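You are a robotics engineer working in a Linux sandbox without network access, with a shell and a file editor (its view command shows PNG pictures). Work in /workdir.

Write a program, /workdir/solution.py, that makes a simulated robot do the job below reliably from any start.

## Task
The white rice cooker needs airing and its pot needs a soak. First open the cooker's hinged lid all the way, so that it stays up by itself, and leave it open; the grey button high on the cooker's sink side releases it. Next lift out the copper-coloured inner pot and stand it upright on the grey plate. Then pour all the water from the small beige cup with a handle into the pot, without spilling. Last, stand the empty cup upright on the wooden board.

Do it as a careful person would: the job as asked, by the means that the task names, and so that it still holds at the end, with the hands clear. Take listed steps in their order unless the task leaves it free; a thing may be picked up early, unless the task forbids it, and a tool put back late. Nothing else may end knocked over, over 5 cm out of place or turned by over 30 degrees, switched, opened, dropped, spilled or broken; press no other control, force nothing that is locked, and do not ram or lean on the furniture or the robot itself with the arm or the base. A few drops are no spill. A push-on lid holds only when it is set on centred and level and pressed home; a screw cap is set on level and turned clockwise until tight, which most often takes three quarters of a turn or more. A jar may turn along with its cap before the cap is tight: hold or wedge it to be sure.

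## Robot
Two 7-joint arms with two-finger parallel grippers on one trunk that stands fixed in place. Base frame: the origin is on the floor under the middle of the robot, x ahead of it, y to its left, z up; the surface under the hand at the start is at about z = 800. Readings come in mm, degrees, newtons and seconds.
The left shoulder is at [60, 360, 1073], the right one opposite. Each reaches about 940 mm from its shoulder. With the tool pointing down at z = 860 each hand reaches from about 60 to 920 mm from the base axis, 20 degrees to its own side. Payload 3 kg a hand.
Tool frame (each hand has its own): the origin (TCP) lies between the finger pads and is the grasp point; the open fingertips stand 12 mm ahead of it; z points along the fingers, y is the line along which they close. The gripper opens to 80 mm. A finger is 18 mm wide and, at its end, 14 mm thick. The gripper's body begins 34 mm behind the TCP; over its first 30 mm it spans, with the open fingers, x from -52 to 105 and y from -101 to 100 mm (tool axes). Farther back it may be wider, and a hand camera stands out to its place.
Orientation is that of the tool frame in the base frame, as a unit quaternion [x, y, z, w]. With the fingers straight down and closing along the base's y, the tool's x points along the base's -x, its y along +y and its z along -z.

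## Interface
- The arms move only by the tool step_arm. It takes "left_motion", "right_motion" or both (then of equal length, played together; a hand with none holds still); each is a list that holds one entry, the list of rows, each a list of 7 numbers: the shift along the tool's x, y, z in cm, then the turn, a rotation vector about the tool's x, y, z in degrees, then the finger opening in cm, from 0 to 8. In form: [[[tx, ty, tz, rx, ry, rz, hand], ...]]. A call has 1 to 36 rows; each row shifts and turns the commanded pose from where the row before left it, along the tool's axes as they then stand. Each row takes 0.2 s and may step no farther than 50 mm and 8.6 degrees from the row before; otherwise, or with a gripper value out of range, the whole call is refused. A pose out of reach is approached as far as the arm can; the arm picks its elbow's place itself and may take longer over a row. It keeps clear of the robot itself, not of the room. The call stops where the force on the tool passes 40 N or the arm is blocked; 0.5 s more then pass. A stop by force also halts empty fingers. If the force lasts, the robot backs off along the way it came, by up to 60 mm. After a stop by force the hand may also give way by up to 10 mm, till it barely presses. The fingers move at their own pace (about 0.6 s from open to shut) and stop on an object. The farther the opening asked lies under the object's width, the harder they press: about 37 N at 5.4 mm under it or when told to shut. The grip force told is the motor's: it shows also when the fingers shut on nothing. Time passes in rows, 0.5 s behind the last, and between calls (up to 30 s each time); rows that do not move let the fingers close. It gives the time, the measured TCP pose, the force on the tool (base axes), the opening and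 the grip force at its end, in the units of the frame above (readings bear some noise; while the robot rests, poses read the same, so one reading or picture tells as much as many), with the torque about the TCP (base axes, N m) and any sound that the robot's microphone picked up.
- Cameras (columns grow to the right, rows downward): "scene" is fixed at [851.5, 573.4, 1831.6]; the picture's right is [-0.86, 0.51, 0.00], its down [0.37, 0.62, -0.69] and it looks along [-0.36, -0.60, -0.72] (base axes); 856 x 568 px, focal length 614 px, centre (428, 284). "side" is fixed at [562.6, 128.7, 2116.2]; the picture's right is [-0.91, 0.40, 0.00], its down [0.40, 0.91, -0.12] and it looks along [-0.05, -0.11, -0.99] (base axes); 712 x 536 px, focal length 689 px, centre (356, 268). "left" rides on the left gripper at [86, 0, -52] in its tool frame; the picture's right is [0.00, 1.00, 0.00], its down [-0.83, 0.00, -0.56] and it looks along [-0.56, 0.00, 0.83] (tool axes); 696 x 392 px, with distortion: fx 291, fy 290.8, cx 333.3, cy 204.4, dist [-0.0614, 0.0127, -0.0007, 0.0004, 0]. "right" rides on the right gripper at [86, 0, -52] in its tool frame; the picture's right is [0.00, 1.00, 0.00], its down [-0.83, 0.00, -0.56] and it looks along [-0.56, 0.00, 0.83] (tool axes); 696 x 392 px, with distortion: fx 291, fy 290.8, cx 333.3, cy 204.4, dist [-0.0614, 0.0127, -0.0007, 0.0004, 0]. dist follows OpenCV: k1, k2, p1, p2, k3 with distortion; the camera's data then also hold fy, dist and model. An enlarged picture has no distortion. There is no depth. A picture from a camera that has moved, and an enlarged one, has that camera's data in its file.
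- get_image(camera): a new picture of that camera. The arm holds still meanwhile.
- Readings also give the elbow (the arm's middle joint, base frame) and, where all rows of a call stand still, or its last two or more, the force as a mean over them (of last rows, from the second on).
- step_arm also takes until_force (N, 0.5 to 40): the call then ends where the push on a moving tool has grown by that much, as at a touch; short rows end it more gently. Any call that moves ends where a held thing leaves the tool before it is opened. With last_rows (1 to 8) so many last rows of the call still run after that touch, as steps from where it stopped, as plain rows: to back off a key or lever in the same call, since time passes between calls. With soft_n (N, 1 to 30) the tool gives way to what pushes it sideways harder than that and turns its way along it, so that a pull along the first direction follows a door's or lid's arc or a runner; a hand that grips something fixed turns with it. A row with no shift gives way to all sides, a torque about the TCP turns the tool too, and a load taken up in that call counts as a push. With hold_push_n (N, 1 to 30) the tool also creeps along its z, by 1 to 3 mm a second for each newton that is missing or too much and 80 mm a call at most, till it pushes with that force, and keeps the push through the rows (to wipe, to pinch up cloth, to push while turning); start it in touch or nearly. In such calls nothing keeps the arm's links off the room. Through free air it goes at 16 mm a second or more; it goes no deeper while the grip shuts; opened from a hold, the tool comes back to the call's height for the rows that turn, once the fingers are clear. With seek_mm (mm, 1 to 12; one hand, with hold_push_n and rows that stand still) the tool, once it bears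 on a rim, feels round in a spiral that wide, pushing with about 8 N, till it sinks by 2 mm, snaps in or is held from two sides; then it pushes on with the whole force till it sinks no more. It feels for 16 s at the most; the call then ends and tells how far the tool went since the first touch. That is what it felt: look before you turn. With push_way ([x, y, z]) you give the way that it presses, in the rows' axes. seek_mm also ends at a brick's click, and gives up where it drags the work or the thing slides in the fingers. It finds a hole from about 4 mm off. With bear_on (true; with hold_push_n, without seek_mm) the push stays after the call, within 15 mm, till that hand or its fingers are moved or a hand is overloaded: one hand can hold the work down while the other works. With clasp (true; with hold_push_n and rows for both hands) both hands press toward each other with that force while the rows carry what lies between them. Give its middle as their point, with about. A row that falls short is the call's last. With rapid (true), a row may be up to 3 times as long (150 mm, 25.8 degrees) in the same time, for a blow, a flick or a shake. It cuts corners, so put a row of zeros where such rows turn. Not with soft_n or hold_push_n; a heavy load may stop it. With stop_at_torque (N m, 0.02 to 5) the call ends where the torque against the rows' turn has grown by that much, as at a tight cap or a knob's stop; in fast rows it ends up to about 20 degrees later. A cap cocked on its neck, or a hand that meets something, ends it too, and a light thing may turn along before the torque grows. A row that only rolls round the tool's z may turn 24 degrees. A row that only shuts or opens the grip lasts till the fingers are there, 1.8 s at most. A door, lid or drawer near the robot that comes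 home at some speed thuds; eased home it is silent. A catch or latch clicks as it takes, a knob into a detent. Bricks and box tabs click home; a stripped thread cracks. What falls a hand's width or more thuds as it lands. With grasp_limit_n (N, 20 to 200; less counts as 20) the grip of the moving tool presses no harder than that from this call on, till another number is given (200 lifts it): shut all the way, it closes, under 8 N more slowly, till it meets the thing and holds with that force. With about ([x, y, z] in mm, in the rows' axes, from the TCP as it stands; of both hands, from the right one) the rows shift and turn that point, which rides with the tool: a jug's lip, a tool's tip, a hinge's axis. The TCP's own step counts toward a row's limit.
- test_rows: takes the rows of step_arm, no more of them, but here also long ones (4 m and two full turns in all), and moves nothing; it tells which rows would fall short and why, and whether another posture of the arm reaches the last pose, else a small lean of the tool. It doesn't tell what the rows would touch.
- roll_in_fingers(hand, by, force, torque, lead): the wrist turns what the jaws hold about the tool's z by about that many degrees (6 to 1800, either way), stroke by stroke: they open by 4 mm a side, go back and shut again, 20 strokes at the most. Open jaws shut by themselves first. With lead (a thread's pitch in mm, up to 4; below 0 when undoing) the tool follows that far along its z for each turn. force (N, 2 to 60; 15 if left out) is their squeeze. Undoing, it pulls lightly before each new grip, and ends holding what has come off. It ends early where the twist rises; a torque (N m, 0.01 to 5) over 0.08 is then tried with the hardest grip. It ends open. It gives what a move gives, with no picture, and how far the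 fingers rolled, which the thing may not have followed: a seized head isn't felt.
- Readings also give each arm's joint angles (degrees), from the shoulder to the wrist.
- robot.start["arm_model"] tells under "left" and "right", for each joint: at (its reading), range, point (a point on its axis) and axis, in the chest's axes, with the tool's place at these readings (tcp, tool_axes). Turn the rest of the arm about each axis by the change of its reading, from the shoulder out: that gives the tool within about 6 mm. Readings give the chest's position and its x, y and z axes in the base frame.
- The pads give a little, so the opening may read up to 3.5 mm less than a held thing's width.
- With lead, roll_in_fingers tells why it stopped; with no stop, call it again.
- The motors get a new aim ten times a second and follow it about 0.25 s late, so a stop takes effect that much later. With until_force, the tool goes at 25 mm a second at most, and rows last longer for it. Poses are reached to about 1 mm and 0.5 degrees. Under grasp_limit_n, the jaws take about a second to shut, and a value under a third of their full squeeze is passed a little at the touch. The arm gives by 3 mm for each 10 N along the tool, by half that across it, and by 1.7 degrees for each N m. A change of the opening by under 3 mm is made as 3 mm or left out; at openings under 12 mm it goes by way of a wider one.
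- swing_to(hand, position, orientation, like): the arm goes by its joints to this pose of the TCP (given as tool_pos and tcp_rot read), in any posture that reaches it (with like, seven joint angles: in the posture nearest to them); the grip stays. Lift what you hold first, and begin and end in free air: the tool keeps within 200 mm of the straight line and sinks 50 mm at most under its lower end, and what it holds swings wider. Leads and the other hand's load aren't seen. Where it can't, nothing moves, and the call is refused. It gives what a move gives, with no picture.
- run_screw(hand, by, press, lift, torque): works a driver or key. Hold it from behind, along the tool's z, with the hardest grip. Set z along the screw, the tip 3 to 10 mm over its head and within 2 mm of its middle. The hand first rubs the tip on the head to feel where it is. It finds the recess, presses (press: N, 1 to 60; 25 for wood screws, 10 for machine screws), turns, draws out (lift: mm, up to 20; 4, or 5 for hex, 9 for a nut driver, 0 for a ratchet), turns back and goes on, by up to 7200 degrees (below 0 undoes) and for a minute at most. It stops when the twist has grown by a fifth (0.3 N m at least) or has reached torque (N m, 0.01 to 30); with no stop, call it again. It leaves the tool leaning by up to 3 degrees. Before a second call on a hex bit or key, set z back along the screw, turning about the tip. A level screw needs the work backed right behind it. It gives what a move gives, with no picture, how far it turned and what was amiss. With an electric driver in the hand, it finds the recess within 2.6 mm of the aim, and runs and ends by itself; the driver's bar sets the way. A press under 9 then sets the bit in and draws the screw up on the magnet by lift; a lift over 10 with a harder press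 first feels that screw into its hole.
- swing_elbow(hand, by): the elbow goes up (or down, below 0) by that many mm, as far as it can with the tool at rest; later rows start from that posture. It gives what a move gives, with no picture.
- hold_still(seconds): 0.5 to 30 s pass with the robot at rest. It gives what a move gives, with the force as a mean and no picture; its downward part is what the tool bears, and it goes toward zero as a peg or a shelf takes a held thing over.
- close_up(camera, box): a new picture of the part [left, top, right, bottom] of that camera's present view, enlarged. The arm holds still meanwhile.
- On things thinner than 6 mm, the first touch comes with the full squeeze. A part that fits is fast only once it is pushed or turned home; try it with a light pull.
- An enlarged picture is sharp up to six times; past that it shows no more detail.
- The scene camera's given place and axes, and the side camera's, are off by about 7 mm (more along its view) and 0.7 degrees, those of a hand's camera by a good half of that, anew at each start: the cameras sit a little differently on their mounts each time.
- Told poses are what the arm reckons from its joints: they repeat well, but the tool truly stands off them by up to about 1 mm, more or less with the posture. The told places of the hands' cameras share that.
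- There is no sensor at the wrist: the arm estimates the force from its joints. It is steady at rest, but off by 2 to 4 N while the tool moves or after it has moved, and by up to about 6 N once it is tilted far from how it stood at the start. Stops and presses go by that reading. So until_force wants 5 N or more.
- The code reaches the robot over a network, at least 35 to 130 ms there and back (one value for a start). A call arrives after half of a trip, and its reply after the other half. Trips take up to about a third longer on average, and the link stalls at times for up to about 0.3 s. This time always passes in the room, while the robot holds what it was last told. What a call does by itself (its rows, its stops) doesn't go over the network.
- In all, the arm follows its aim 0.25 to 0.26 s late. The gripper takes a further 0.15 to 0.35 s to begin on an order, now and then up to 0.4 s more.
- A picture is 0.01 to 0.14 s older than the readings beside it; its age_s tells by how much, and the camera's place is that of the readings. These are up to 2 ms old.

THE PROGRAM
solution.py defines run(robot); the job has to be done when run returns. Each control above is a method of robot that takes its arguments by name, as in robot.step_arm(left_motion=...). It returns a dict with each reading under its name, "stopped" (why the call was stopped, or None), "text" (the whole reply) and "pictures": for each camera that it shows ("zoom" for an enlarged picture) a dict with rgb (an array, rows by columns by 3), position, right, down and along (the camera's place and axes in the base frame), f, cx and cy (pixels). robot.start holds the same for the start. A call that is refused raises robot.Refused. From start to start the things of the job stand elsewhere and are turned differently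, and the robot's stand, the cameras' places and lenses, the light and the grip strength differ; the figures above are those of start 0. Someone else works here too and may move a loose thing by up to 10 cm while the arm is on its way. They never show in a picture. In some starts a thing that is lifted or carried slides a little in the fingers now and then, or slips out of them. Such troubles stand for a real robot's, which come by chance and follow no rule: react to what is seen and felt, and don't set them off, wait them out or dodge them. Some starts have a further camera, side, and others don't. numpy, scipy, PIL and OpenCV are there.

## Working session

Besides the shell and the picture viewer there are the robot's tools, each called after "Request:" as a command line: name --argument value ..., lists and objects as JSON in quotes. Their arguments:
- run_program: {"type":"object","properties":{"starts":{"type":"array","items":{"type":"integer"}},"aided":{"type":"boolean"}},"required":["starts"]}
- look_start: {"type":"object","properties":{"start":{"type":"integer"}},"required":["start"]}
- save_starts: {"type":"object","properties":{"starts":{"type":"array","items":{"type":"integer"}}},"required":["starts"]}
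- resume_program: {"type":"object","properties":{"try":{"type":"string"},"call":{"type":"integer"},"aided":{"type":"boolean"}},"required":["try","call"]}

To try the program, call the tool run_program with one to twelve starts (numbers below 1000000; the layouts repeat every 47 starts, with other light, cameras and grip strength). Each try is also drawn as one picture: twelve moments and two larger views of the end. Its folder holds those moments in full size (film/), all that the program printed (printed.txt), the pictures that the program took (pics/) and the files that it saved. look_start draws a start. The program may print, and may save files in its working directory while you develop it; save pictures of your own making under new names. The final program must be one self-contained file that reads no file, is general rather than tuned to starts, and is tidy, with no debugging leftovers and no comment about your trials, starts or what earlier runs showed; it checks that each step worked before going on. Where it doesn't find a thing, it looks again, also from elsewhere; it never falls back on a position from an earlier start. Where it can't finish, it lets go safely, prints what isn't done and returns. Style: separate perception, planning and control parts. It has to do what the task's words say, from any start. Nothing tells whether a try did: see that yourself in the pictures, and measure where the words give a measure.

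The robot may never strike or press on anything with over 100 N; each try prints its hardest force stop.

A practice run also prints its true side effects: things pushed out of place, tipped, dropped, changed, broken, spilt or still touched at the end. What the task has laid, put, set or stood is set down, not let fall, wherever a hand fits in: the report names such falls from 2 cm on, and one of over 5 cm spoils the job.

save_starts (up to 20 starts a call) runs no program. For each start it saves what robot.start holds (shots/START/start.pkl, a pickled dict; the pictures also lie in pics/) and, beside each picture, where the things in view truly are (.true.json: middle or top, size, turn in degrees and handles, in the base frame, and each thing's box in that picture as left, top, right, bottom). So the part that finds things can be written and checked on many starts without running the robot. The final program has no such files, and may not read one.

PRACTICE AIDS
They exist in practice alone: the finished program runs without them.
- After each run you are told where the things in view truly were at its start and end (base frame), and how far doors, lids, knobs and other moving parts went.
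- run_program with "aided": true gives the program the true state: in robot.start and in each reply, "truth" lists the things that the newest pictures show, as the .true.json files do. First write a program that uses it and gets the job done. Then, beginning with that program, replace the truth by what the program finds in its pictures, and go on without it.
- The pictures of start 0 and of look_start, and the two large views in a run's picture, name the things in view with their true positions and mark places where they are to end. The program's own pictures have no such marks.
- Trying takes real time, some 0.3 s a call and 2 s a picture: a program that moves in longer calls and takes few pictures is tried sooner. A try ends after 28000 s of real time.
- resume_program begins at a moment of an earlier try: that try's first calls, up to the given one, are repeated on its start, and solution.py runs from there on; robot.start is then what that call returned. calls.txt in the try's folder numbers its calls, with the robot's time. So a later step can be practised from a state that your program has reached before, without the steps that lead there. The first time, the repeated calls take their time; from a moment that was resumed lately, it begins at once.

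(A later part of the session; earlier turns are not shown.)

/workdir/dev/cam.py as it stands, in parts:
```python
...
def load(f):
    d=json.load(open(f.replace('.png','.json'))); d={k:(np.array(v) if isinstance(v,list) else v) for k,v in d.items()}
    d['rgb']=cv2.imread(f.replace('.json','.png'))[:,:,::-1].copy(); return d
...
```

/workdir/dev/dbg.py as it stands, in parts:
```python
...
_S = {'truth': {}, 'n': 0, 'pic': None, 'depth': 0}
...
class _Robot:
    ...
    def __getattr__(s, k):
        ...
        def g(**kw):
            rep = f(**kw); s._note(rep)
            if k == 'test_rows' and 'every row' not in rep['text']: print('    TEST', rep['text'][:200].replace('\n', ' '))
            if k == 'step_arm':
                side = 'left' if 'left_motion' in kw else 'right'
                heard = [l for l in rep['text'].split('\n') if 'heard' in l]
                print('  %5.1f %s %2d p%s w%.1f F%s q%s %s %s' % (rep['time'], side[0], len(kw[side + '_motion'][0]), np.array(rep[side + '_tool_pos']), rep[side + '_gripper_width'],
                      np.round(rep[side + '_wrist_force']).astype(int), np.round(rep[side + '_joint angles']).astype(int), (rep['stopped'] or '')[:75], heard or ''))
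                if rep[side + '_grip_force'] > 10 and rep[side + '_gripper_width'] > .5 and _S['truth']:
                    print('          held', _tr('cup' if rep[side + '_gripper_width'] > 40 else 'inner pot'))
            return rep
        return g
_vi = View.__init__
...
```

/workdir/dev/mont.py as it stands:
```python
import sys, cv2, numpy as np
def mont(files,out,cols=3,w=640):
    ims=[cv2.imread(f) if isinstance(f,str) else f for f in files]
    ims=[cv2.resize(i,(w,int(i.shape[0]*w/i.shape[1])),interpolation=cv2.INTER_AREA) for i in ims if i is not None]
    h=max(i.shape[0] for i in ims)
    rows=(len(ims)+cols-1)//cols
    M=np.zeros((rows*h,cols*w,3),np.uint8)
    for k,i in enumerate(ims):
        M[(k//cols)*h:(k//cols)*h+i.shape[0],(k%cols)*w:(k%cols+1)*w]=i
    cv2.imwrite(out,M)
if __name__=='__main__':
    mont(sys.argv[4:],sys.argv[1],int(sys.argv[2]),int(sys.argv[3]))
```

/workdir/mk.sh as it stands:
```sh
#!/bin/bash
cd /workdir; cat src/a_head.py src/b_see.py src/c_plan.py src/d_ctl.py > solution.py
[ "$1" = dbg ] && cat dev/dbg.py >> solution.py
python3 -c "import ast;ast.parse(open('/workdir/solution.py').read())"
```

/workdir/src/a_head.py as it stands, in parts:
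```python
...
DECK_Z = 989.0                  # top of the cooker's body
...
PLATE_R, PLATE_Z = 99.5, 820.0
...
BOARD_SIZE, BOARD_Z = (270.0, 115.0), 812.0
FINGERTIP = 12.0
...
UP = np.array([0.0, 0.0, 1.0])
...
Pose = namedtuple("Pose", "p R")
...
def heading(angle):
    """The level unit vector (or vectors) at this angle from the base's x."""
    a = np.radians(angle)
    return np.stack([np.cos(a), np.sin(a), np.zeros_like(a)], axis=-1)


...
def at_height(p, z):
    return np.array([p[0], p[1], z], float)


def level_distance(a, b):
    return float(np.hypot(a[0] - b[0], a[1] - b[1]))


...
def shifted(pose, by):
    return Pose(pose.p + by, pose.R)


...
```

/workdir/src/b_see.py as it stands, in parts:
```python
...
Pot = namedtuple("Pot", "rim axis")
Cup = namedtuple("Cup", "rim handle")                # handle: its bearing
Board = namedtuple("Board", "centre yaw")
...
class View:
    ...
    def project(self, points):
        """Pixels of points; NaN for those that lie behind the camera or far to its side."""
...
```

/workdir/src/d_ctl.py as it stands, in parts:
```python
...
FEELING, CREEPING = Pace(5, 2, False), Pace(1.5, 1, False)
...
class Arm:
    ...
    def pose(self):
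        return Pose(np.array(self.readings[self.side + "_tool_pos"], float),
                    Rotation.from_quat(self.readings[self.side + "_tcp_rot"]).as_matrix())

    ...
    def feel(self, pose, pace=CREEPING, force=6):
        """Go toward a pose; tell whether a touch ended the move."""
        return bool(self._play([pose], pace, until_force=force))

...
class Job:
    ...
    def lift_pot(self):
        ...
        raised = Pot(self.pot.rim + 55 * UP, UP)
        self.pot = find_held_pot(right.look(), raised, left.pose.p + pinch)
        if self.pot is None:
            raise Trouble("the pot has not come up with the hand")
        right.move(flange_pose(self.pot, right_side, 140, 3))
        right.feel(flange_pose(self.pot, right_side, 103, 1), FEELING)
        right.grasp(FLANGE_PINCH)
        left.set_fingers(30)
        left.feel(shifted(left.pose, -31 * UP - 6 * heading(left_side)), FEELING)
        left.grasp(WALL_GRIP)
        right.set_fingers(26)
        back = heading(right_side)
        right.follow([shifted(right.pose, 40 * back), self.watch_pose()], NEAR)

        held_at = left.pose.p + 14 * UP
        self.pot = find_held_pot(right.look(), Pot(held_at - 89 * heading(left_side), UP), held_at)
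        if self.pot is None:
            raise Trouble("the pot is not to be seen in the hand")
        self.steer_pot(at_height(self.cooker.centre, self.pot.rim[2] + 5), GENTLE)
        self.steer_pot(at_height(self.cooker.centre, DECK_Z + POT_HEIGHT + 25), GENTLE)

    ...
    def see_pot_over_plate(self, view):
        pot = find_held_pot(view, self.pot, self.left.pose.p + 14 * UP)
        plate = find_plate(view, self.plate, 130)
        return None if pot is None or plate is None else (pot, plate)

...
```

View /workdir/runs/018_start1/film.png

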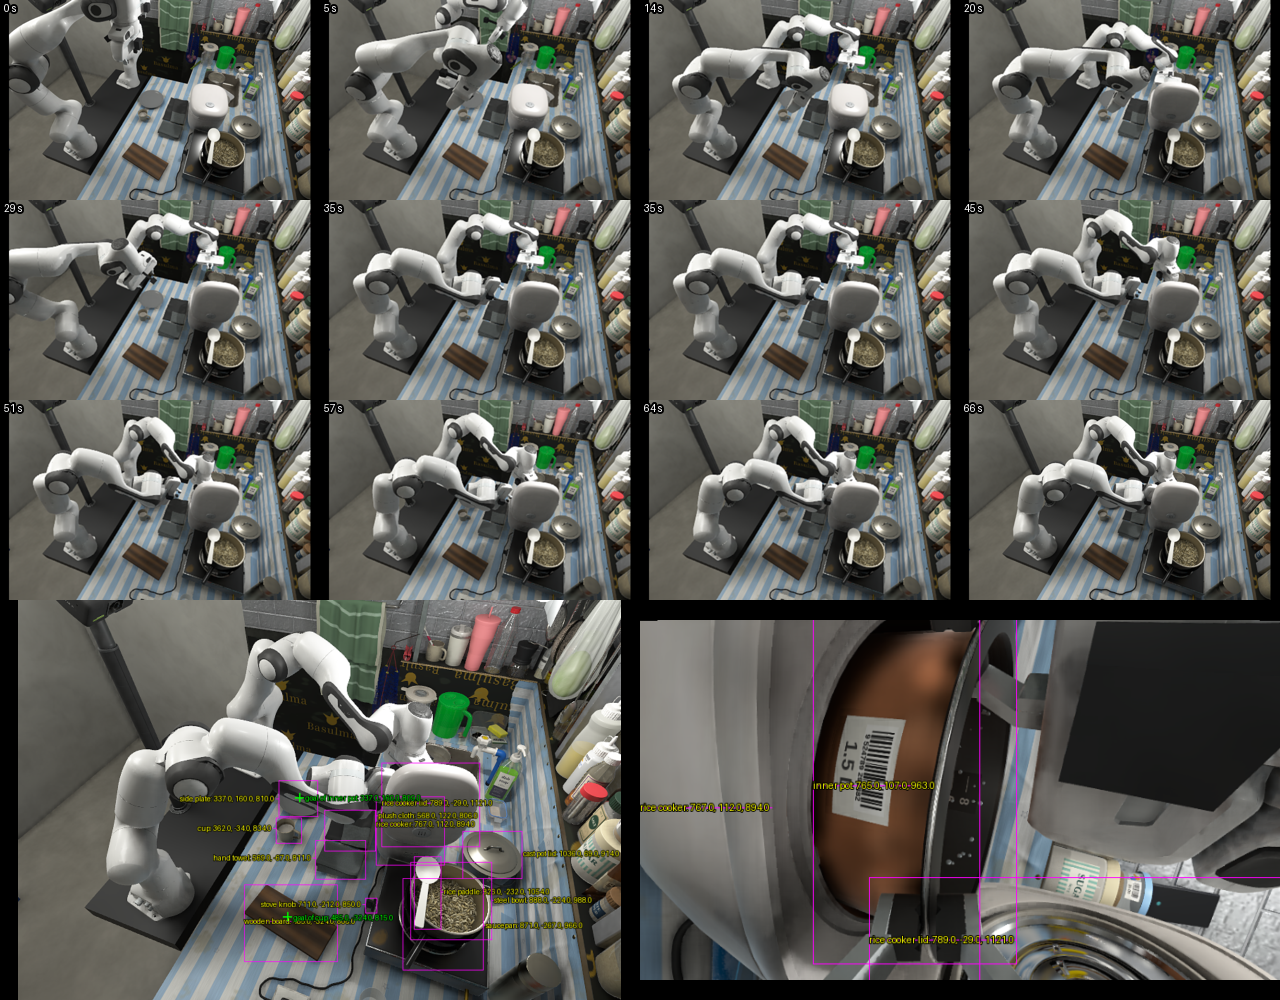

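```bash
cd /workdir && python3 - <<'E'
import re
s=open('src/d_ctl.py').read()
s=s.replace("""        left.feel(shifted(left.pose, -31 * UP - 6 * heading(left_side)), FEELING)
""","""        left.feel(Pose(at_height(left.pose.p - 6 * heading(left_side), DECK_Z + FINGERTIP + 4), left.pose.R), FEELING)
""")
s=s.replace("held_at = left.pose.p + 14 * UP","held_at = left.pose.p + 22 * UP").replace("self.left.pose.p + 14 * UP","self.left.pose.p + 22 * UP")
open('src/d_ctl.py','w').write(s)
E
./mk.sh dbg; python3 dev/mont.py out/a.png 3 696 runs/018_start1/pics/0{03,07,10,15,17,27,33,39}*.png
```

```text
(no output)
```

View /workdir/out/a.png

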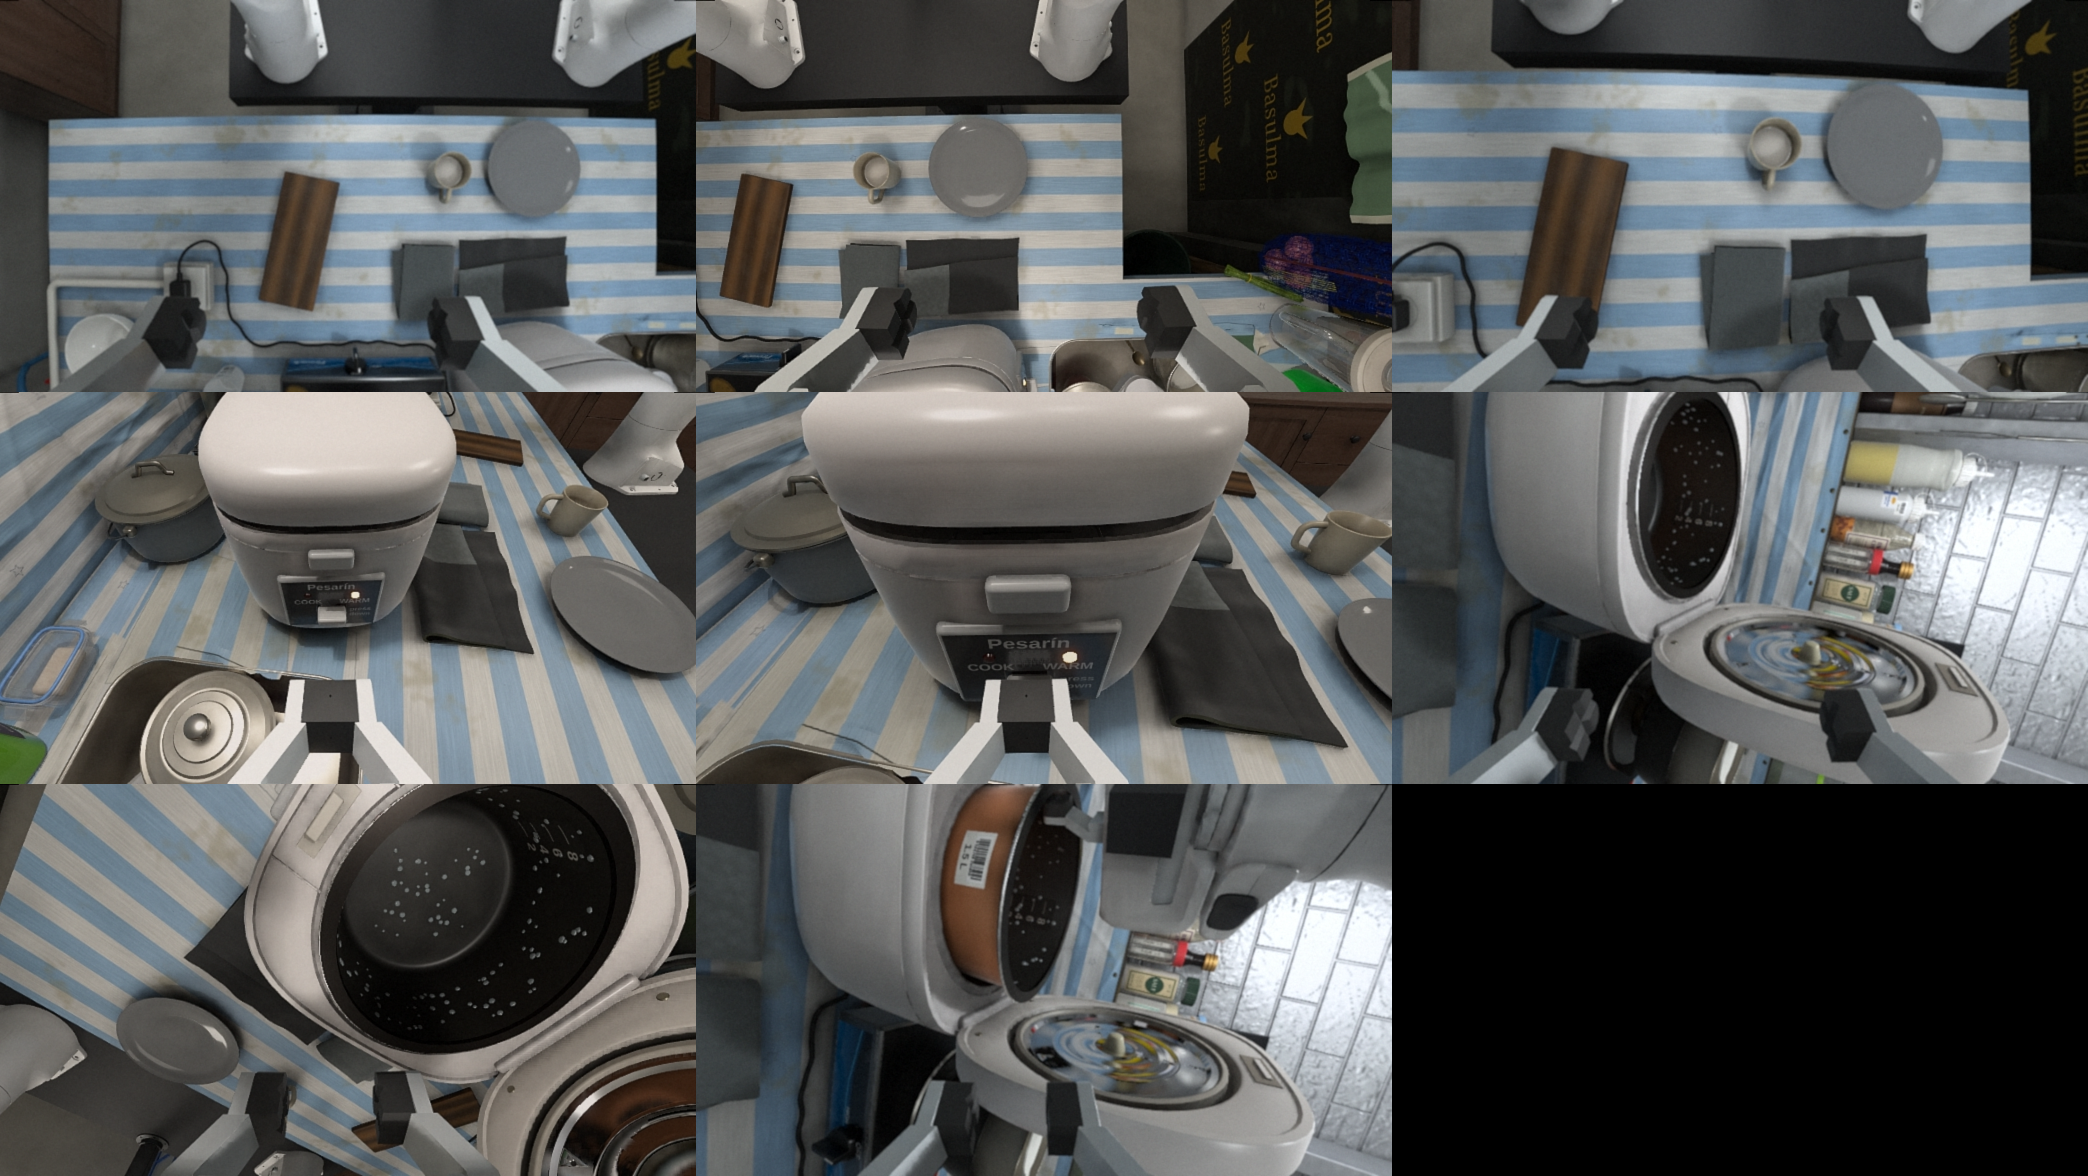

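Request:
run_program --starts '[1]' --aided true

```text
start 1: the program ran to its end; ended at 113 s after 60 calls; force stops 0; side effects: inner pot is still touched; picture: runs/019_start1/film.png
truly, at the start (base frame, mm): rice cooker lid middle [767.0, 110.0, 1016.0], turned to 1.5 degrees (shut 0.0, open 86.0); side plate middle [337.0, 160.0, 810.0], turned 6.0 degrees; cup middle [362.0, -34.0, 834.0], turned -7.0 degrees; wooden board middle [485.0, -324.0, 806.0], turned -12.0 degrees
truly, at the end (base frame, mm): rice cooker lid middle [789.0, -29.0, 1121.0], turned to 86.0 degrees (shut 0.0, open 86.0); inner pot middle [334.0, 164.0, 958.0], turned 102.0 degrees; side plate middle [337.0, 160.0, 810.0], turned 6.0 degrees; cup middle [362.0, -34.0, 834.0], turned -7.0 degrees; wooden board middle [485.0, -324.0, 806.0], turned -12.0 degrees; plush cloth middle [568.0, 122.0, 806.0], its own corners [[479.0, 241.0, 803.0], [483.0, 7.0, 804.0], [545.0, 4.0, 808.0], [518.0, 239.0, 809.0]], 58% lying open; hand towel middle [569.0, -67.0, 811.0], its own corners [[490.0, -113.0, 803.0], [500.0, -118.0, 808.0], [504.0, -135.0, 809.0], [491.0, -111.0, 821.0]], 29% lying open; lid release button middle [745.0, 249.0, 963.0], slid to -0.0 (shut 0.0, open 5.0); rice cooker middle [767.0, 113.0, 894.0], turned -81.0 degrees; cook lever middle [742.0, 264.0, 885.0], slid to -0.0 (shut 0.0, open 14.0); rice paddle middle [826.0, -232.0, 1054.0], turned 90.0 degrees; stove knob middle [711.0, -212.0, 850.0], turned to 0.0 degrees (shut 0.0, open 160.0)
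truly, parts that move: rice cooker lid turns from 0 (shut) to 86 (open) degrees: 1.5 at the start, 1.5 to 86 on the way, 86 at the end; stove knob turns from 0 (shut) to 160 (open) degrees: 0 at the start, 0 to 0 on the way, 0 at the end; lid release button slides from 0 (shut) to 5 (open) mm: -0 at the start, -0 to 2.9 on the way, -0 at the end; cook lever slides from 0 (shut) to 14 (open) mm: -0 at the start, -0 to -0 on the way, -0 at the end; tap knob turns from 0 (shut) to 180 (open) degrees: 0 at the start, 0 to 0 on the way, 0 at the end; soap pump slides from 0 (shut) to 16 (open) mm: -0 at the start, -0 to -0 on the way, -0 at the end; right soap box clip turns from 0 (shut) to 90 (open) degrees: 60 at the start, 60 to 60 on the way, 60 at the end
962.0] yaw -92.0 tilt 6 now None (0.2s)
   74.9 l  4 p[ 700.   167.1 1005.3] w2.9 F[ 2  1 -1] q[  26   22   -9  100   -2   53 -114]  
          held [765.0, 107.0, 967.0] yaw -93.0 tilt 1 now None
   80.7 l 22 p[ 700.9  168.4 1113.2] w2.9 F[ 1  0 -6] q[  25   17   -8   91   -3   67 -115]  
          held [766.0, 108.0, 1076.0] yaw -93.0 tilt 1 now None
== stand_pot
   82.5 r  2 p[ 574.7    8.1 1105.9] w79.9 F[-3  4  0] q[  30    3    2  117 -142    6 -126]  
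== search
   88.0 r 23 p[ 398.8 -118.7 1262. ] w79.9 F[-2  0  1] q[  44  -39   -9  133    2   64 -123]  
   93.2 r 23 p[ 451.9 -260.9 1308.9] w79.9 F[ 2 -2 -1] q[ 15  -1  -4  83   7 132  14]  
SEE 13 find_plate -> [334.0, 159.9, 820.0] | true [337.0, 160.0, 810.0] yaw 6.0 tilt 0 now None (0.4s)
   99.2 l 22 p[ 464.8   25.3 1113.7] w2.9 F[ 1  0 -4] q[ 39  -1   1 112  -2  76   5]  
          held [518.0, 97.0, 1076.0] yaw 4.0 tilt 2 now None
  104.3 l 22 p[411.7 121.8 995.1] w2.9 F[-1  0 -5] q[ 38 -14  -6 146   7  51  90]  
          held [334.0, 164.0, 958.0] yaw 102.0 tilt 1 now None
  106.8 r  8 p[ 400.8 -118.8 1075.3] w79.9 F[2 1 3] q[ 16  -4  -4 131  50  96 -27]  
SEE 14 find_held_pot -> ([334.5, 162.3, 1009.7] [0.056, 0.096, 0.994]) | true [334.0, 164.0, 958.0] yaw 102.0 tilt 1 now None (0.4s)
SEE 15 find_plate -> None | true [337.0, 160.0, 810.0] yaw 6.0 tilt 0 now None (0.2s)
  109.6 r  7 p[ 253.7  -62.  1135.1] w79.9 F[ 1 -1  1] q[ 24 -49  18 153  40  69 -17]  
SEE 16 find_held_pot -> ([334.9, 168.2, 1013.1] [0.029, 0.031, 0.999]) | true [334.0, 164.0, 958.0] yaw 102.0 tilt 1 now None (0.2s)
SEE 17 find_plate -> None | true [337.0, 160.0, 810.0] yaw 6.0 tilt 0 now None (0.2s)
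  112.8 r  9 p[ 486.   -21.1 1134.9] w79.9 F[ 0 -1  3] q[ 23   8  10  97  17  92 -72]  
SEE 18 find_held_pot -> ([336.4, 163.5, 1018.1] [0.012, 0.014, 1.0]) | true [334.0, 164.0, 958.0] yaw 102.0 tilt 1 now None (0.2s)
SEE 19 find_plate -> None | true [337.0, 160.0, 810.0] yaw 6.0 tilt 0 now None (0.3s)
!! TROUBLE in stand_pot the plate is not to be seen under the pot
Traceback (most recent call last):
  File "solution.py", line 1265, in run
    try: _run(_Robot(robot))
         ~~~~^^^^^^^^^^^^^^^
  File "solution.py", line 1200, in run
    step()
    ~~~~^^
  File "solution.py", line 1259, in g
    try: return f(s, *a, **k)
                ~^^^^^^^^^^^^
  File "solution.py", line 1114, in stand_pot
    raise Trouble("the plate is not to be seen under the pot")
<run_path>.Trouble: the plate is not to be seen under the pot
```

```bash
cd /workdir && ls runs/019_start1/pics | grep png | tail -6; python3 dev/mont.py out/a.png 2 800 $(ls runs/019_start1/pics/*.png | tail -5) ; sed -n '/== lift_pot/,/== stand_pot/p' runs/019_start1/printed.txt | tail -16
```

```text
039_right.png
051_right.png
061_right.png
069_right.png
072_right.png
076_right.png
   58.2 r  7 p[ 641.2   48.  1040.8] w24.1 F[-1  2  2] q[  29   20    4  104 -149   10 -120]  
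   60.5 r  8 p[ 675.1   65.2 1037.1] w24.1 F[ 0  2 -1] q[  30   27    2   94 -144    7 -124]  
   61.9 r  2 p[ 675.5   65.2 1038.3] w7.6 F[0 2 0] q[  29   27    3   94 -146    8 -123]  
          held [762.0, 113.0, 974.0] yaw -92.0 tilt 4 now None
   63.3 l  2 p[ 697.8  175.  1048. ] w30.2 F[ 1 -1  0] q[  23   22   -8   93    4   66 -119]  
   65.8 l  9 p[ 702.1  170.6 1004.8] w30.2 F[ 0  0 -2] q[  23   25   -8   95    4   61 -119]  
   67.2 l  2 p[ 702.5  170.9 1004.9] w2.9 F[ 1  2 -1] q[  23   25   -8   95    4   61 -119]  
          held [763.0, 109.0, 964.0] yaw -92.0 tilt 6 now None
   69.9 r  2 p[ 678.    66.5 1034.2] w25.6 F[-1  4  0] q[  29   27    4   94 -147    8 -122]  
   72.4 r  9 p[ 574.7    8.2 1105.6] w25.6 F[-3  4  0] q[  30    3    2  117 -142    6 -126]  
SEE 12 find_held_pot -> ([769.5, 114.7, 1019.5] [0.113, 0.051, 0.992]) | true [763.0, 109.0, 962.0] yaw -92.0 tilt 6 now None (0.2s)
   74.9 l  4 p[ 700.   167.1 1005.3] w2.9 F[ 2  1 -1] q[  26   22   -9  100   -2   53 -114]  
          held [765.0, 107.0, 967.0] yaw -93.0 tilt 1 now None
   80.7 l 22 p[ 700.9  168.4 1113.2] w2.9 F[ 1  0 -6] q[  25   17   -8   91   -3   67 -115]  
          held [766.0, 108.0, 1076.0] yaw -93.0 tilt 1 now None
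== stand_pot
```

View /workdir/out/a.png

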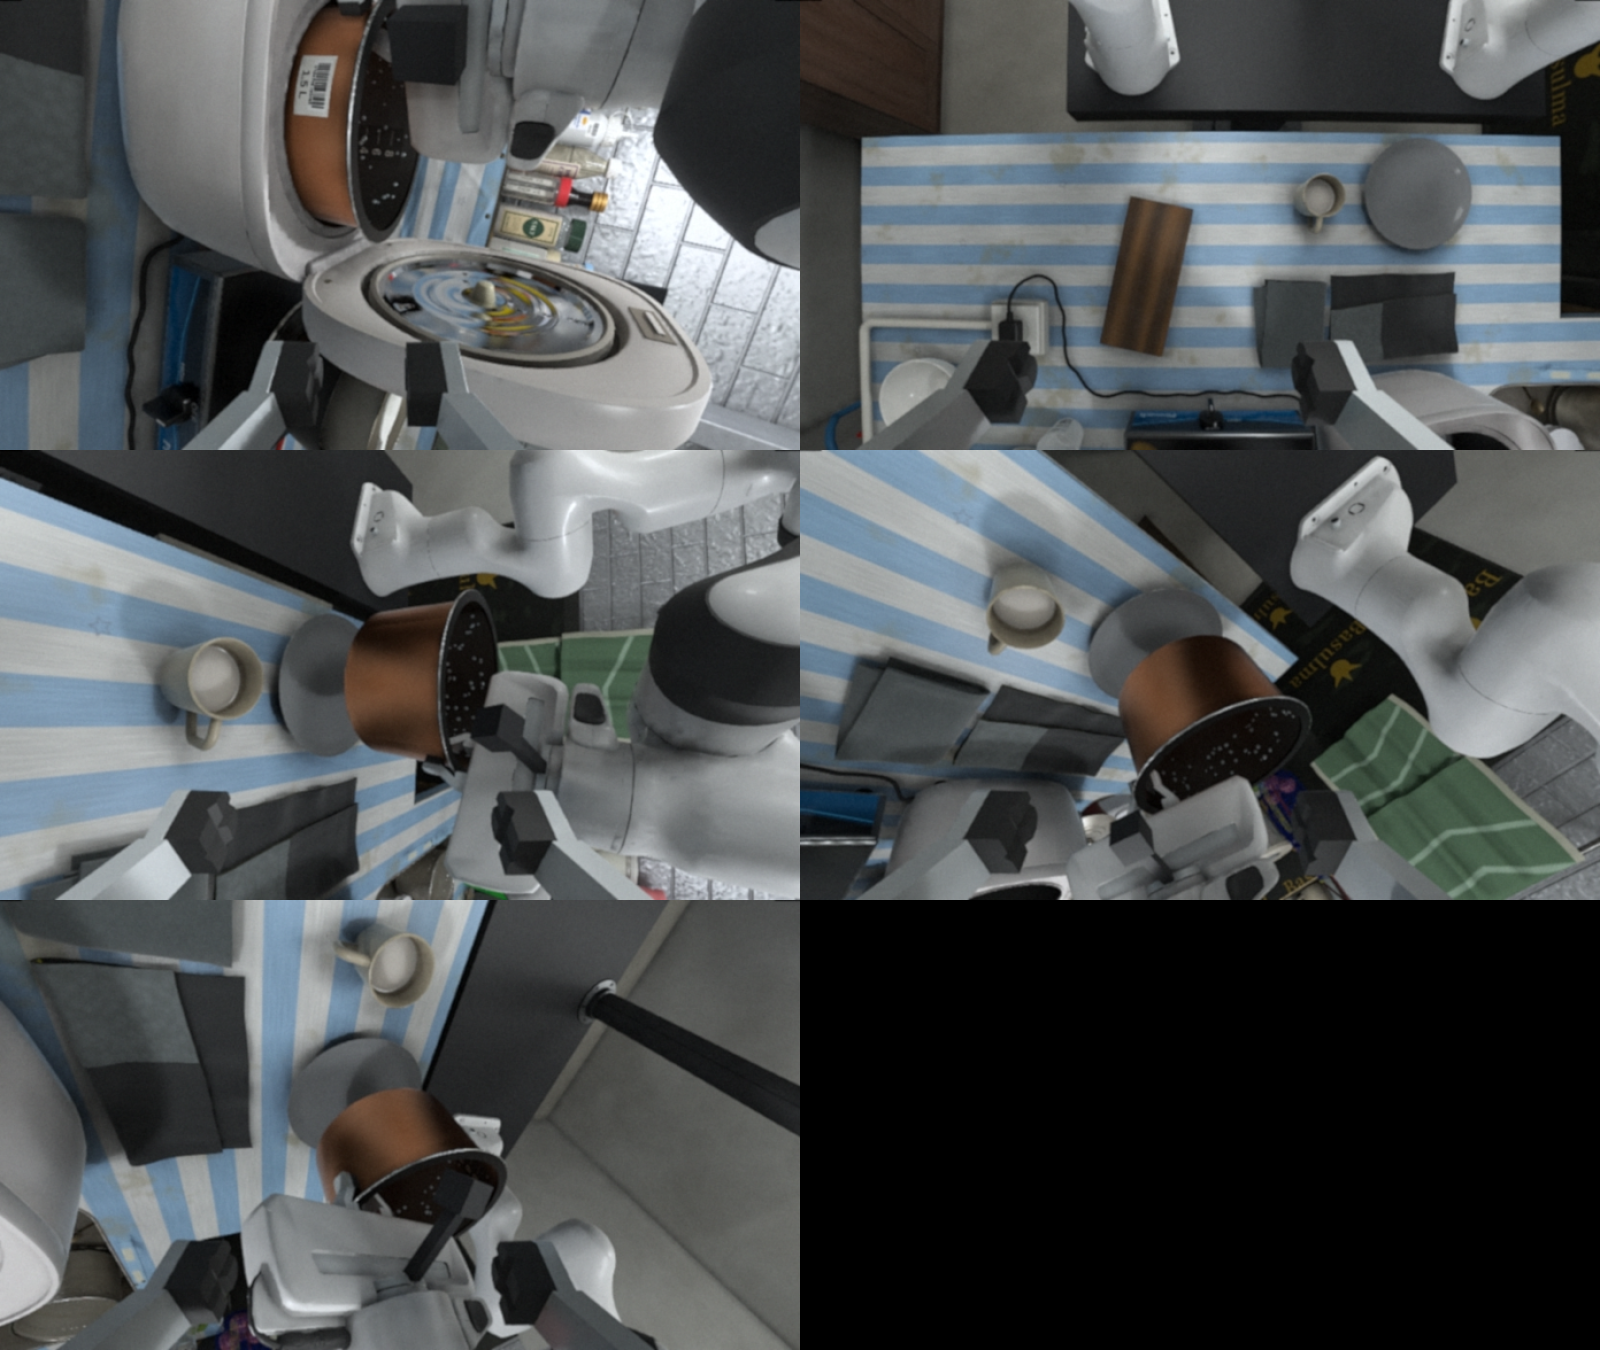

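```bash
cd /workdir && python3 - <<'E'
import pickle
d=pickle.load(open('runs/019_start1/see_14_find_held_pot.pkl','rb'))
for k in ('inner pot','side plate','cup','wooden board','rice cooker','rice cooker lid','lid release button'): print(d['truth'].get(k))
print(list(d['truth']))
E
cat runs/019_start1/calls.txt | tail -8
```

```text
{'name': 'inner pot', 'centre': [334.0, 164.0, 958.0], 'size': [201.0, 198.0, 120.0], 'yaw': 102.0, 'tilt': 1, 'foot_top_z': [895.0, 1020.0]}
{'name': 'side plate', 'centre': [337.0, 160.0, 810.0], 'size': [200.0, 197.0, 20.0], 'yaw': 6.0, 'tilt': 0, 'foot_top_z': [800.0, 820.0]}
{'name': 'cup', 'centre': [362.0, -34.0, 834.0], 'size': [100.0, 70.0, 68.0], 'yaw': -7.0, 'tilt': 0, 'foot_top_z': [800.0, 868.0]}
{'name': 'wooden board', 'centre': [485.0, -324.0, 806.0], 'size': [270.0, 115.0, 12.0], 'yaw': -12.0, 'tilt': 0, 'foot_top_z': [800.0, 812.0]}
{'name': 'rice cooker', 'centre': [767.0, 113.0, 894.0], 'size': [285.0, 238.0, 189.0], 'yaw': -81.0, 'tilt': 0, 'foot_top_z': [800.0, 989.0]}
{'name': 'rice cooker lid', 'centre': [789.0, -29.0, 1121.0], 'handles': [[787.0, -16.0, 1258.0]], 'moves': 'turns', 'axis': [0.99, 0.16, 0.0], 'pivot': [787.0, -16.0, 991.0], 'now': 86.0, 'shut_open': [0.0, 86.0]}
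{'name': 'lid release button', 'centre': [745.0, 249.0, 963.0], 'handles': [[743.0, 258.0, 959.0]], 'moves': 'slides', 'axis': [0.16, -0.99, 0.0], 'now': -0.0, 'shut_open': [0.0, 5.0]}
['rice cooker lid', 'side plate', 'cup', 'wooden board', 'hand towel', 'rice paddle', 'stove knob', 'rice cooker cord', 'plush cloth', 'lid release button', 'cook lever', 'tap knob', 'steel pot lid', 'jar lid', 'rice cooker', 'deep bowl', 'soap pump', 'food box lid', 'teaspoon', 'steel pot', 'food box', 'soap box lid', 'right soap box clip', 'cast pot lid', 'inner pot', 'steel bowl', 'saucepan', 'cast pot', 'gas stove']
53 106.8 s step_arm
54 106.9 s get_image
55 107.6 s test_rows
56 109.6 s step_arm
57 109.8 s get_image
58 110.3 s test_rows
59 112.8 s step_arm
60 112.9 s get_image
```

```bash
cd /workdir && python3 - <<'E'
s=open('dev/dbg.py').read()
s=s.replace("""        return r
    globals()[name] = g""","""        t = _S['truth'].get(what)
        if t and _FALLBACK:
            c = np.array(t['centre']); good = None; got = None
            if name == 'find_plate': good = at_height(c, PLATE_Z); got = r
            if name == 'find_cup': good = Cup(at_height(c - 15 * heading(t['yaw']), c[2] + 34), t['yaw']); got = r and r.rim
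            if name == 'find_board': good = Board(at_height(c, BOARD_Z), t['yaw']); got = r and r.centre
            if name == 'find_resting_pot': good = Pot(at_height(c, c[2] + 60), UP); got = r and r.rim
            if good is not None:
                gp = good if name == 'find_plate' else good[0]
                px = view.project(gp)
                inview = np.isfinite(px).all() and (px > 10).all() and (px < view.size - 10).all() and (np.abs(gp - a[0])[:2] <= np.array(a[1]) + 5).all()
                if got is not None and level_distance(got, gp) > 15: print('   BAD WRONG'); r = good if inview else None
                elif got is None and inview: print('   BAD MISSED'); r = good
            if name == 'find_held_pot' and r is None: print('   BAD MISSED'); r = a[0]
        return r
    globals()[name] = g""")
s=s.replace("_S = {","_FALLBACK = True\n_S = {",1)
open('dev/dbg.py','w').write(s)
E
./mk.sh dbg
```

```text
(no output)
```

Request:
run_program --starts '[1]' --aided true

```text
start 1: the program ran to its end; ended at 188 s after 89 calls; force stops 0; side effects: none; picture: runs/020_start1/film.png
truly, at the start (base frame, mm): rice cooker lid middle [767.0, 110.0, 1016.0], turned to 1.5 degrees (shut 0.0, open 86.0); side plate middle [337.0, 160.0, 810.0], turned 6.0 degrees; cup middle [362.0, -34.0, 834.0], turned -7.0 degrees; wooden board middle [485.0, -324.0, 806.0], turned -12.0 degrees
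truly, at the end (base frame, mm): rice cooker lid middle [789.0, -29.0, 1121.0], turned to 86.0 degrees (shut 0.0, open 86.0); inner pot middle [334.0, 164.0, 871.0], turned 102.0 degrees; side plate middle [337.0, 160.0, 810.0], turned 6.0 degrees; cup middle [498.0, -316.0, 846.0], turned 29.0 degrees; wooden board middle [485.0, -324.0, 806.0], turned -12.0 degrees
truly, parts that move: rice cooker lid turns from 0 (shut) to 86 (open) degrees: 1.5 at the start, 1.5 to 86 on the way, 86 at the end; lid release button slides from 0 (shut) to 5 (open) mm: -0 at the start, -0 to 2.7 on the way, -0 at the end; cook lever slides from 0 (shut) to 14 (open) mm: -0 at the start, -0 to -0 on the way, -0 at the end; tap knob turns from 0 (shut) to 180 (open) degrees: 0 at the start, 0 to 0 on the way, 0 at the end; soap pump slides from 0 (shut) to 16 (open) mm: -0 at the start, -0 to -0 on the way, -0 at the end; right soap box clip turns from 0 (shut) to 90 (open) degrees: 60 at the start, 60 to 60 on the way, 60 at the end; stove knob turns from 0 (shut) to 160 (open) degrees: 0 at the start, 0 to 0 on the way, 0 at the end; pot sensor slides from 0 (shut) to 5 (open) mm: -0 at the start, -0 to -0 on the way, -0 at the end
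  30   17   84   10   92 -143]  
          held [354.6, 173.6, 1001.0] yaw 56.0 tilt 0 now None
SEE 17 find_resting_pot -> None | true [334.0, 164.0, 871.0] yaw 102.0 tilt 2 now None (0.1s)
   BAD MISSED
  142.2 r 10 p[355.2 171.6 976.6] w68.4 F[ 1 -2 -1] q[  42   32   17   88    9   86 -144]  
          held [355.6, 170.6, 954.0] yaw 56.0 tilt 1 now None
  149.9 r 35 p[318.7 157.8 999. ] w68.0 F[-1  4 -1] q[  69    9    8  136 -113   64  -34]  
          held [344.6, 161.4, 1018.0] yaw 135.0 tilt 110 now None
  152.5 r 10 p[318.4 157.9 999. ] w68.0 F[-1  4 -1] q[  69    9    8  136 -113   64  -33]  
          held [344.6, 161.4, 1018.0] yaw 135.0 tilt 110 now None
  157.1 r 19 p[355.  172.  977.6] w67.0 F[ 1 -2  0] q[  42   32   17   88   10   86 -144]  
          held [353.3, 171.1, 956.0] yaw 59.0 tilt 2 now None
  158.6 r  4 p[ 353.9  173.9 1023.2] w67.0 F[ 2 -4 -1] q[  42   30   18   84   10   92 -143]  
          held [352.3, 173.1, 1002.0] yaw 59.0 tilt 1 now None
== stand_cup
== search
SEE 18 find_board -> None | true [485.0, -324.0, 806.0] yaw -12.0 tilt 0 now None (0.0s)
   BAD MISSED
  166.6 r 35 p[ 485.7 -323.6 1022. ] w67.0 F[2 0 0] q[   8    1   -6  123    6   86 -170]  
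          held [482.9, -323.3, 1001.0] yaw 29.0 tilt 1 now None
  168.6 r  7 p[ 486.3 -324.4  918.5] w67.0 F[ 0 -1  0] q[   7   10   -5  128    7   72 -172]  
          held [483.9, -324.3, 897.0] yaw 29.0 tilt 1 now None
SEE 19 find_board -> ([486.0, -317.3, 812.0] 168.2) | true [485.0, -324.0, 806.0] yaw -12.0 tilt 0 now None (0.0s)
  171.2 r  8 p[ 487.  -324.3  882.5] w67.0 F[1 0 1] q[  11   14   -9  129    9   67 -174]  
          held [484.9, -323.3, 861.0] yaw 29.0 tilt 2 now None
  174.4 r 17 p[ 486.8 -324.6  868.6] w67.0 F[ 0 -1  1] q[  10   15   -8  129   10   65 -174] stopped in row 13 (right hand): the force on the tool changed by as much as 
          held [484.9, -323.3, 847.0] yaw 29.0 tilt 2 now None
  175.8 r  2 p[ 486.8 -324.6  868.6] w79.9 F[ 0 -1  1] q[  11   15   -8  129   10   65 -174]  
  179.3 r 14 p[ 486.5 -324.8  937.6] w79.9 F[1 0 0] q[  10    8   -8  128    8   74 -172]  
  183.2 r 15 p[ 466.5 -304.4 1052.1] w79.9 F[-1 -3 -1] q[   2  -30   12  156  -29   41 -102]  
SEE 20 find_cup -> ([485.0, -322.0, 880.0] 30.0) | true [484.9, -323.3, 846.0] yaw 29.0 tilt 0 now None (0.0s)
SEE 21 holds_water -> False | true [484.9, -323.3, 846.0] yaw 29.0 tilt 0 now None (0.0s)
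  188.2 r 20 p[ 451.3 -260.8 1307.8] w79.9 F[ 2 -1  0] q[-11  -1  20  83   8 132  13]
```

```bash
cd /workdir && sed -n '/== stand_pot/,/== pour/p' runs/020_start1/printed.txt; python3 dev/mont.py out/a.png 3 640 $(ls runs/020_start1/pics/*.png | tail -9)
```

```text
== stand_pot
   77.5 r  2 p[ 575.9    8.5 1103.2] w79.9 F[ 0  2 -2] q[  35    4   -3  117 -144    6 -124]  
== search
   83.2 r 24 p[ 398.4 -117.4 1261.2] w79.9 F[-2  1  1] q[  44  -39   -8  134    2   62 -123]  
   88.6 r 24 p[ 450.6 -260.3 1308. ] w79.9 F[ 2 -1  1] q[ 14  -2  -3  84   8 131  14]  
SEE 11 find_plate -> [334.4, 159.8, 820.0] | true [337.0, 160.0, 810.0] yaw 6.0 tilt 0 now None (0.4s)
   94.4 l 22 p[ 466.6   22.9 1117.5] w2.9 F[ 1 -1 -4] q[ 45  -1  -5 112  -3  76   5]  
          held [519.0, 95.0, 1076.0] yaw 3.0 tilt 1 now None
   99.4 l 22 p[411.5 120.2 997.9] w2.9 F[ 1  0 -4] q[ 44 -14 -12 145   5  51  92]  
          held [333.0, 161.0, 956.0] yaw 102.0 tilt 1 now None
  101.9 r  8 p[ 400.6 -119.5 1074.1] w79.9 F[ 0 -1  2] q[ 16  -4  -4 132  49  96 -27]  
SEE 12 find_held_pot -> ([336.3, 157.6, 1017.0] [0.0, 0.029, 1.0]) | true [333.0, 161.0, 956.0] yaw 102.0 tilt 1 now None (0.2s)
SEE 13 find_plate -> None | true [337.0, 160.0, 810.0] yaw 6.0 tilt 0 now None (0.2s)
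   BAD MISSED
  106.1 l 15 p[412.7 122.8 926.2] w2.9 F[ 1  0 -4] q[ 44  -5 -12 148   7  41  89]  
          held [334.0, 165.0, 886.0] yaw 102.0 tilt 2 now None
  109.6 l 22 p[412.5 122.4 910.7] w2.9 F[ 0  0 -2] q[ 44  -3 -11 149   8  38  88] stopped in row 14 (left hand): the force on the tool changed by as much as  
          held [334.0, 165.0, 871.0] yaw 102.0 tilt 2 now None
  111.0 l  2 p[412.5 122.3 910.7] w33.8 F[0 0 1] q[ 44  -3 -11 149   8  38  88]  
  114.4 l 14 p[412.5 123.4 980.6] w33.8 F[2 0 0] q[ 42 -12 -10 146   4  50  92]  
  117.7 l 12 p[ 451.1  261.2 1308.7] w33.8 F[2 0 0] q[ 41  -2 -30  84   7 131  14]  
SEE 14 find_resting_pot -> ([333.8, 166.7, 928.9] [0.0, 0.0, 1.0]) | true [334.0, 164.0, 871.0] yaw 102.0 tilt 2 now None (0.1s)
== take_cup
  119.0 r  2 p[ 400.6 -119.4 1074. ] w79.9 F[2 0 2] q[ 16  -4  -4 132  50  96 -27]  
  121.5 r  8 p[ 388.5  -46.7 1035.8] w79.9 F[ 0 -2  0] q[ 25   2   9 121  22  85  25]  
SEE 15 find_cup -> ([345.1, -30.7, 868.0] 354.0) | true [347.1, -32.2, 834.0] yaw -7.0 tilt 0 now None (0.0s)
  126.7 r 20 p[347.1 -32.1 941.3] w79.9 F[-1 -1  1] q[  29   -4   11  144   40   51 -127]  
SEE 16 find_cup -> ([346.1, -30.7, 868.0] 354.0) | true [347.1, -32.2, 834.0] yaw -7.0 tilt 0 now None (0.1s)
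  128.1 r  3 p[347.6 -32.1 896.1] w79.9 F[0 0 2] q[  30    3   11  145   43   46 -131]  
  130.3 r  8 p[347.5 -32.  856.8] w79.9 F[0 0 2] q[  30    9   12  144   47   41 -136]  
  131.8 r  2 p[347.3 -32.1 856.8] w68.4 F[0 0 2] q[  30    9   12  144   47   41 -136]  
          held [347.1, -31.2, 834.0] yaw -7.0 tilt 0 now None
  133.6 r  6 p[346.9 -31.9 886.5] w68.4 F[0 1 0] q[  29    4   12  145   44   44 -133]  
          held [347.1, -31.2, 864.0] yaw -7.0 tilt 0 now None
== pour
```

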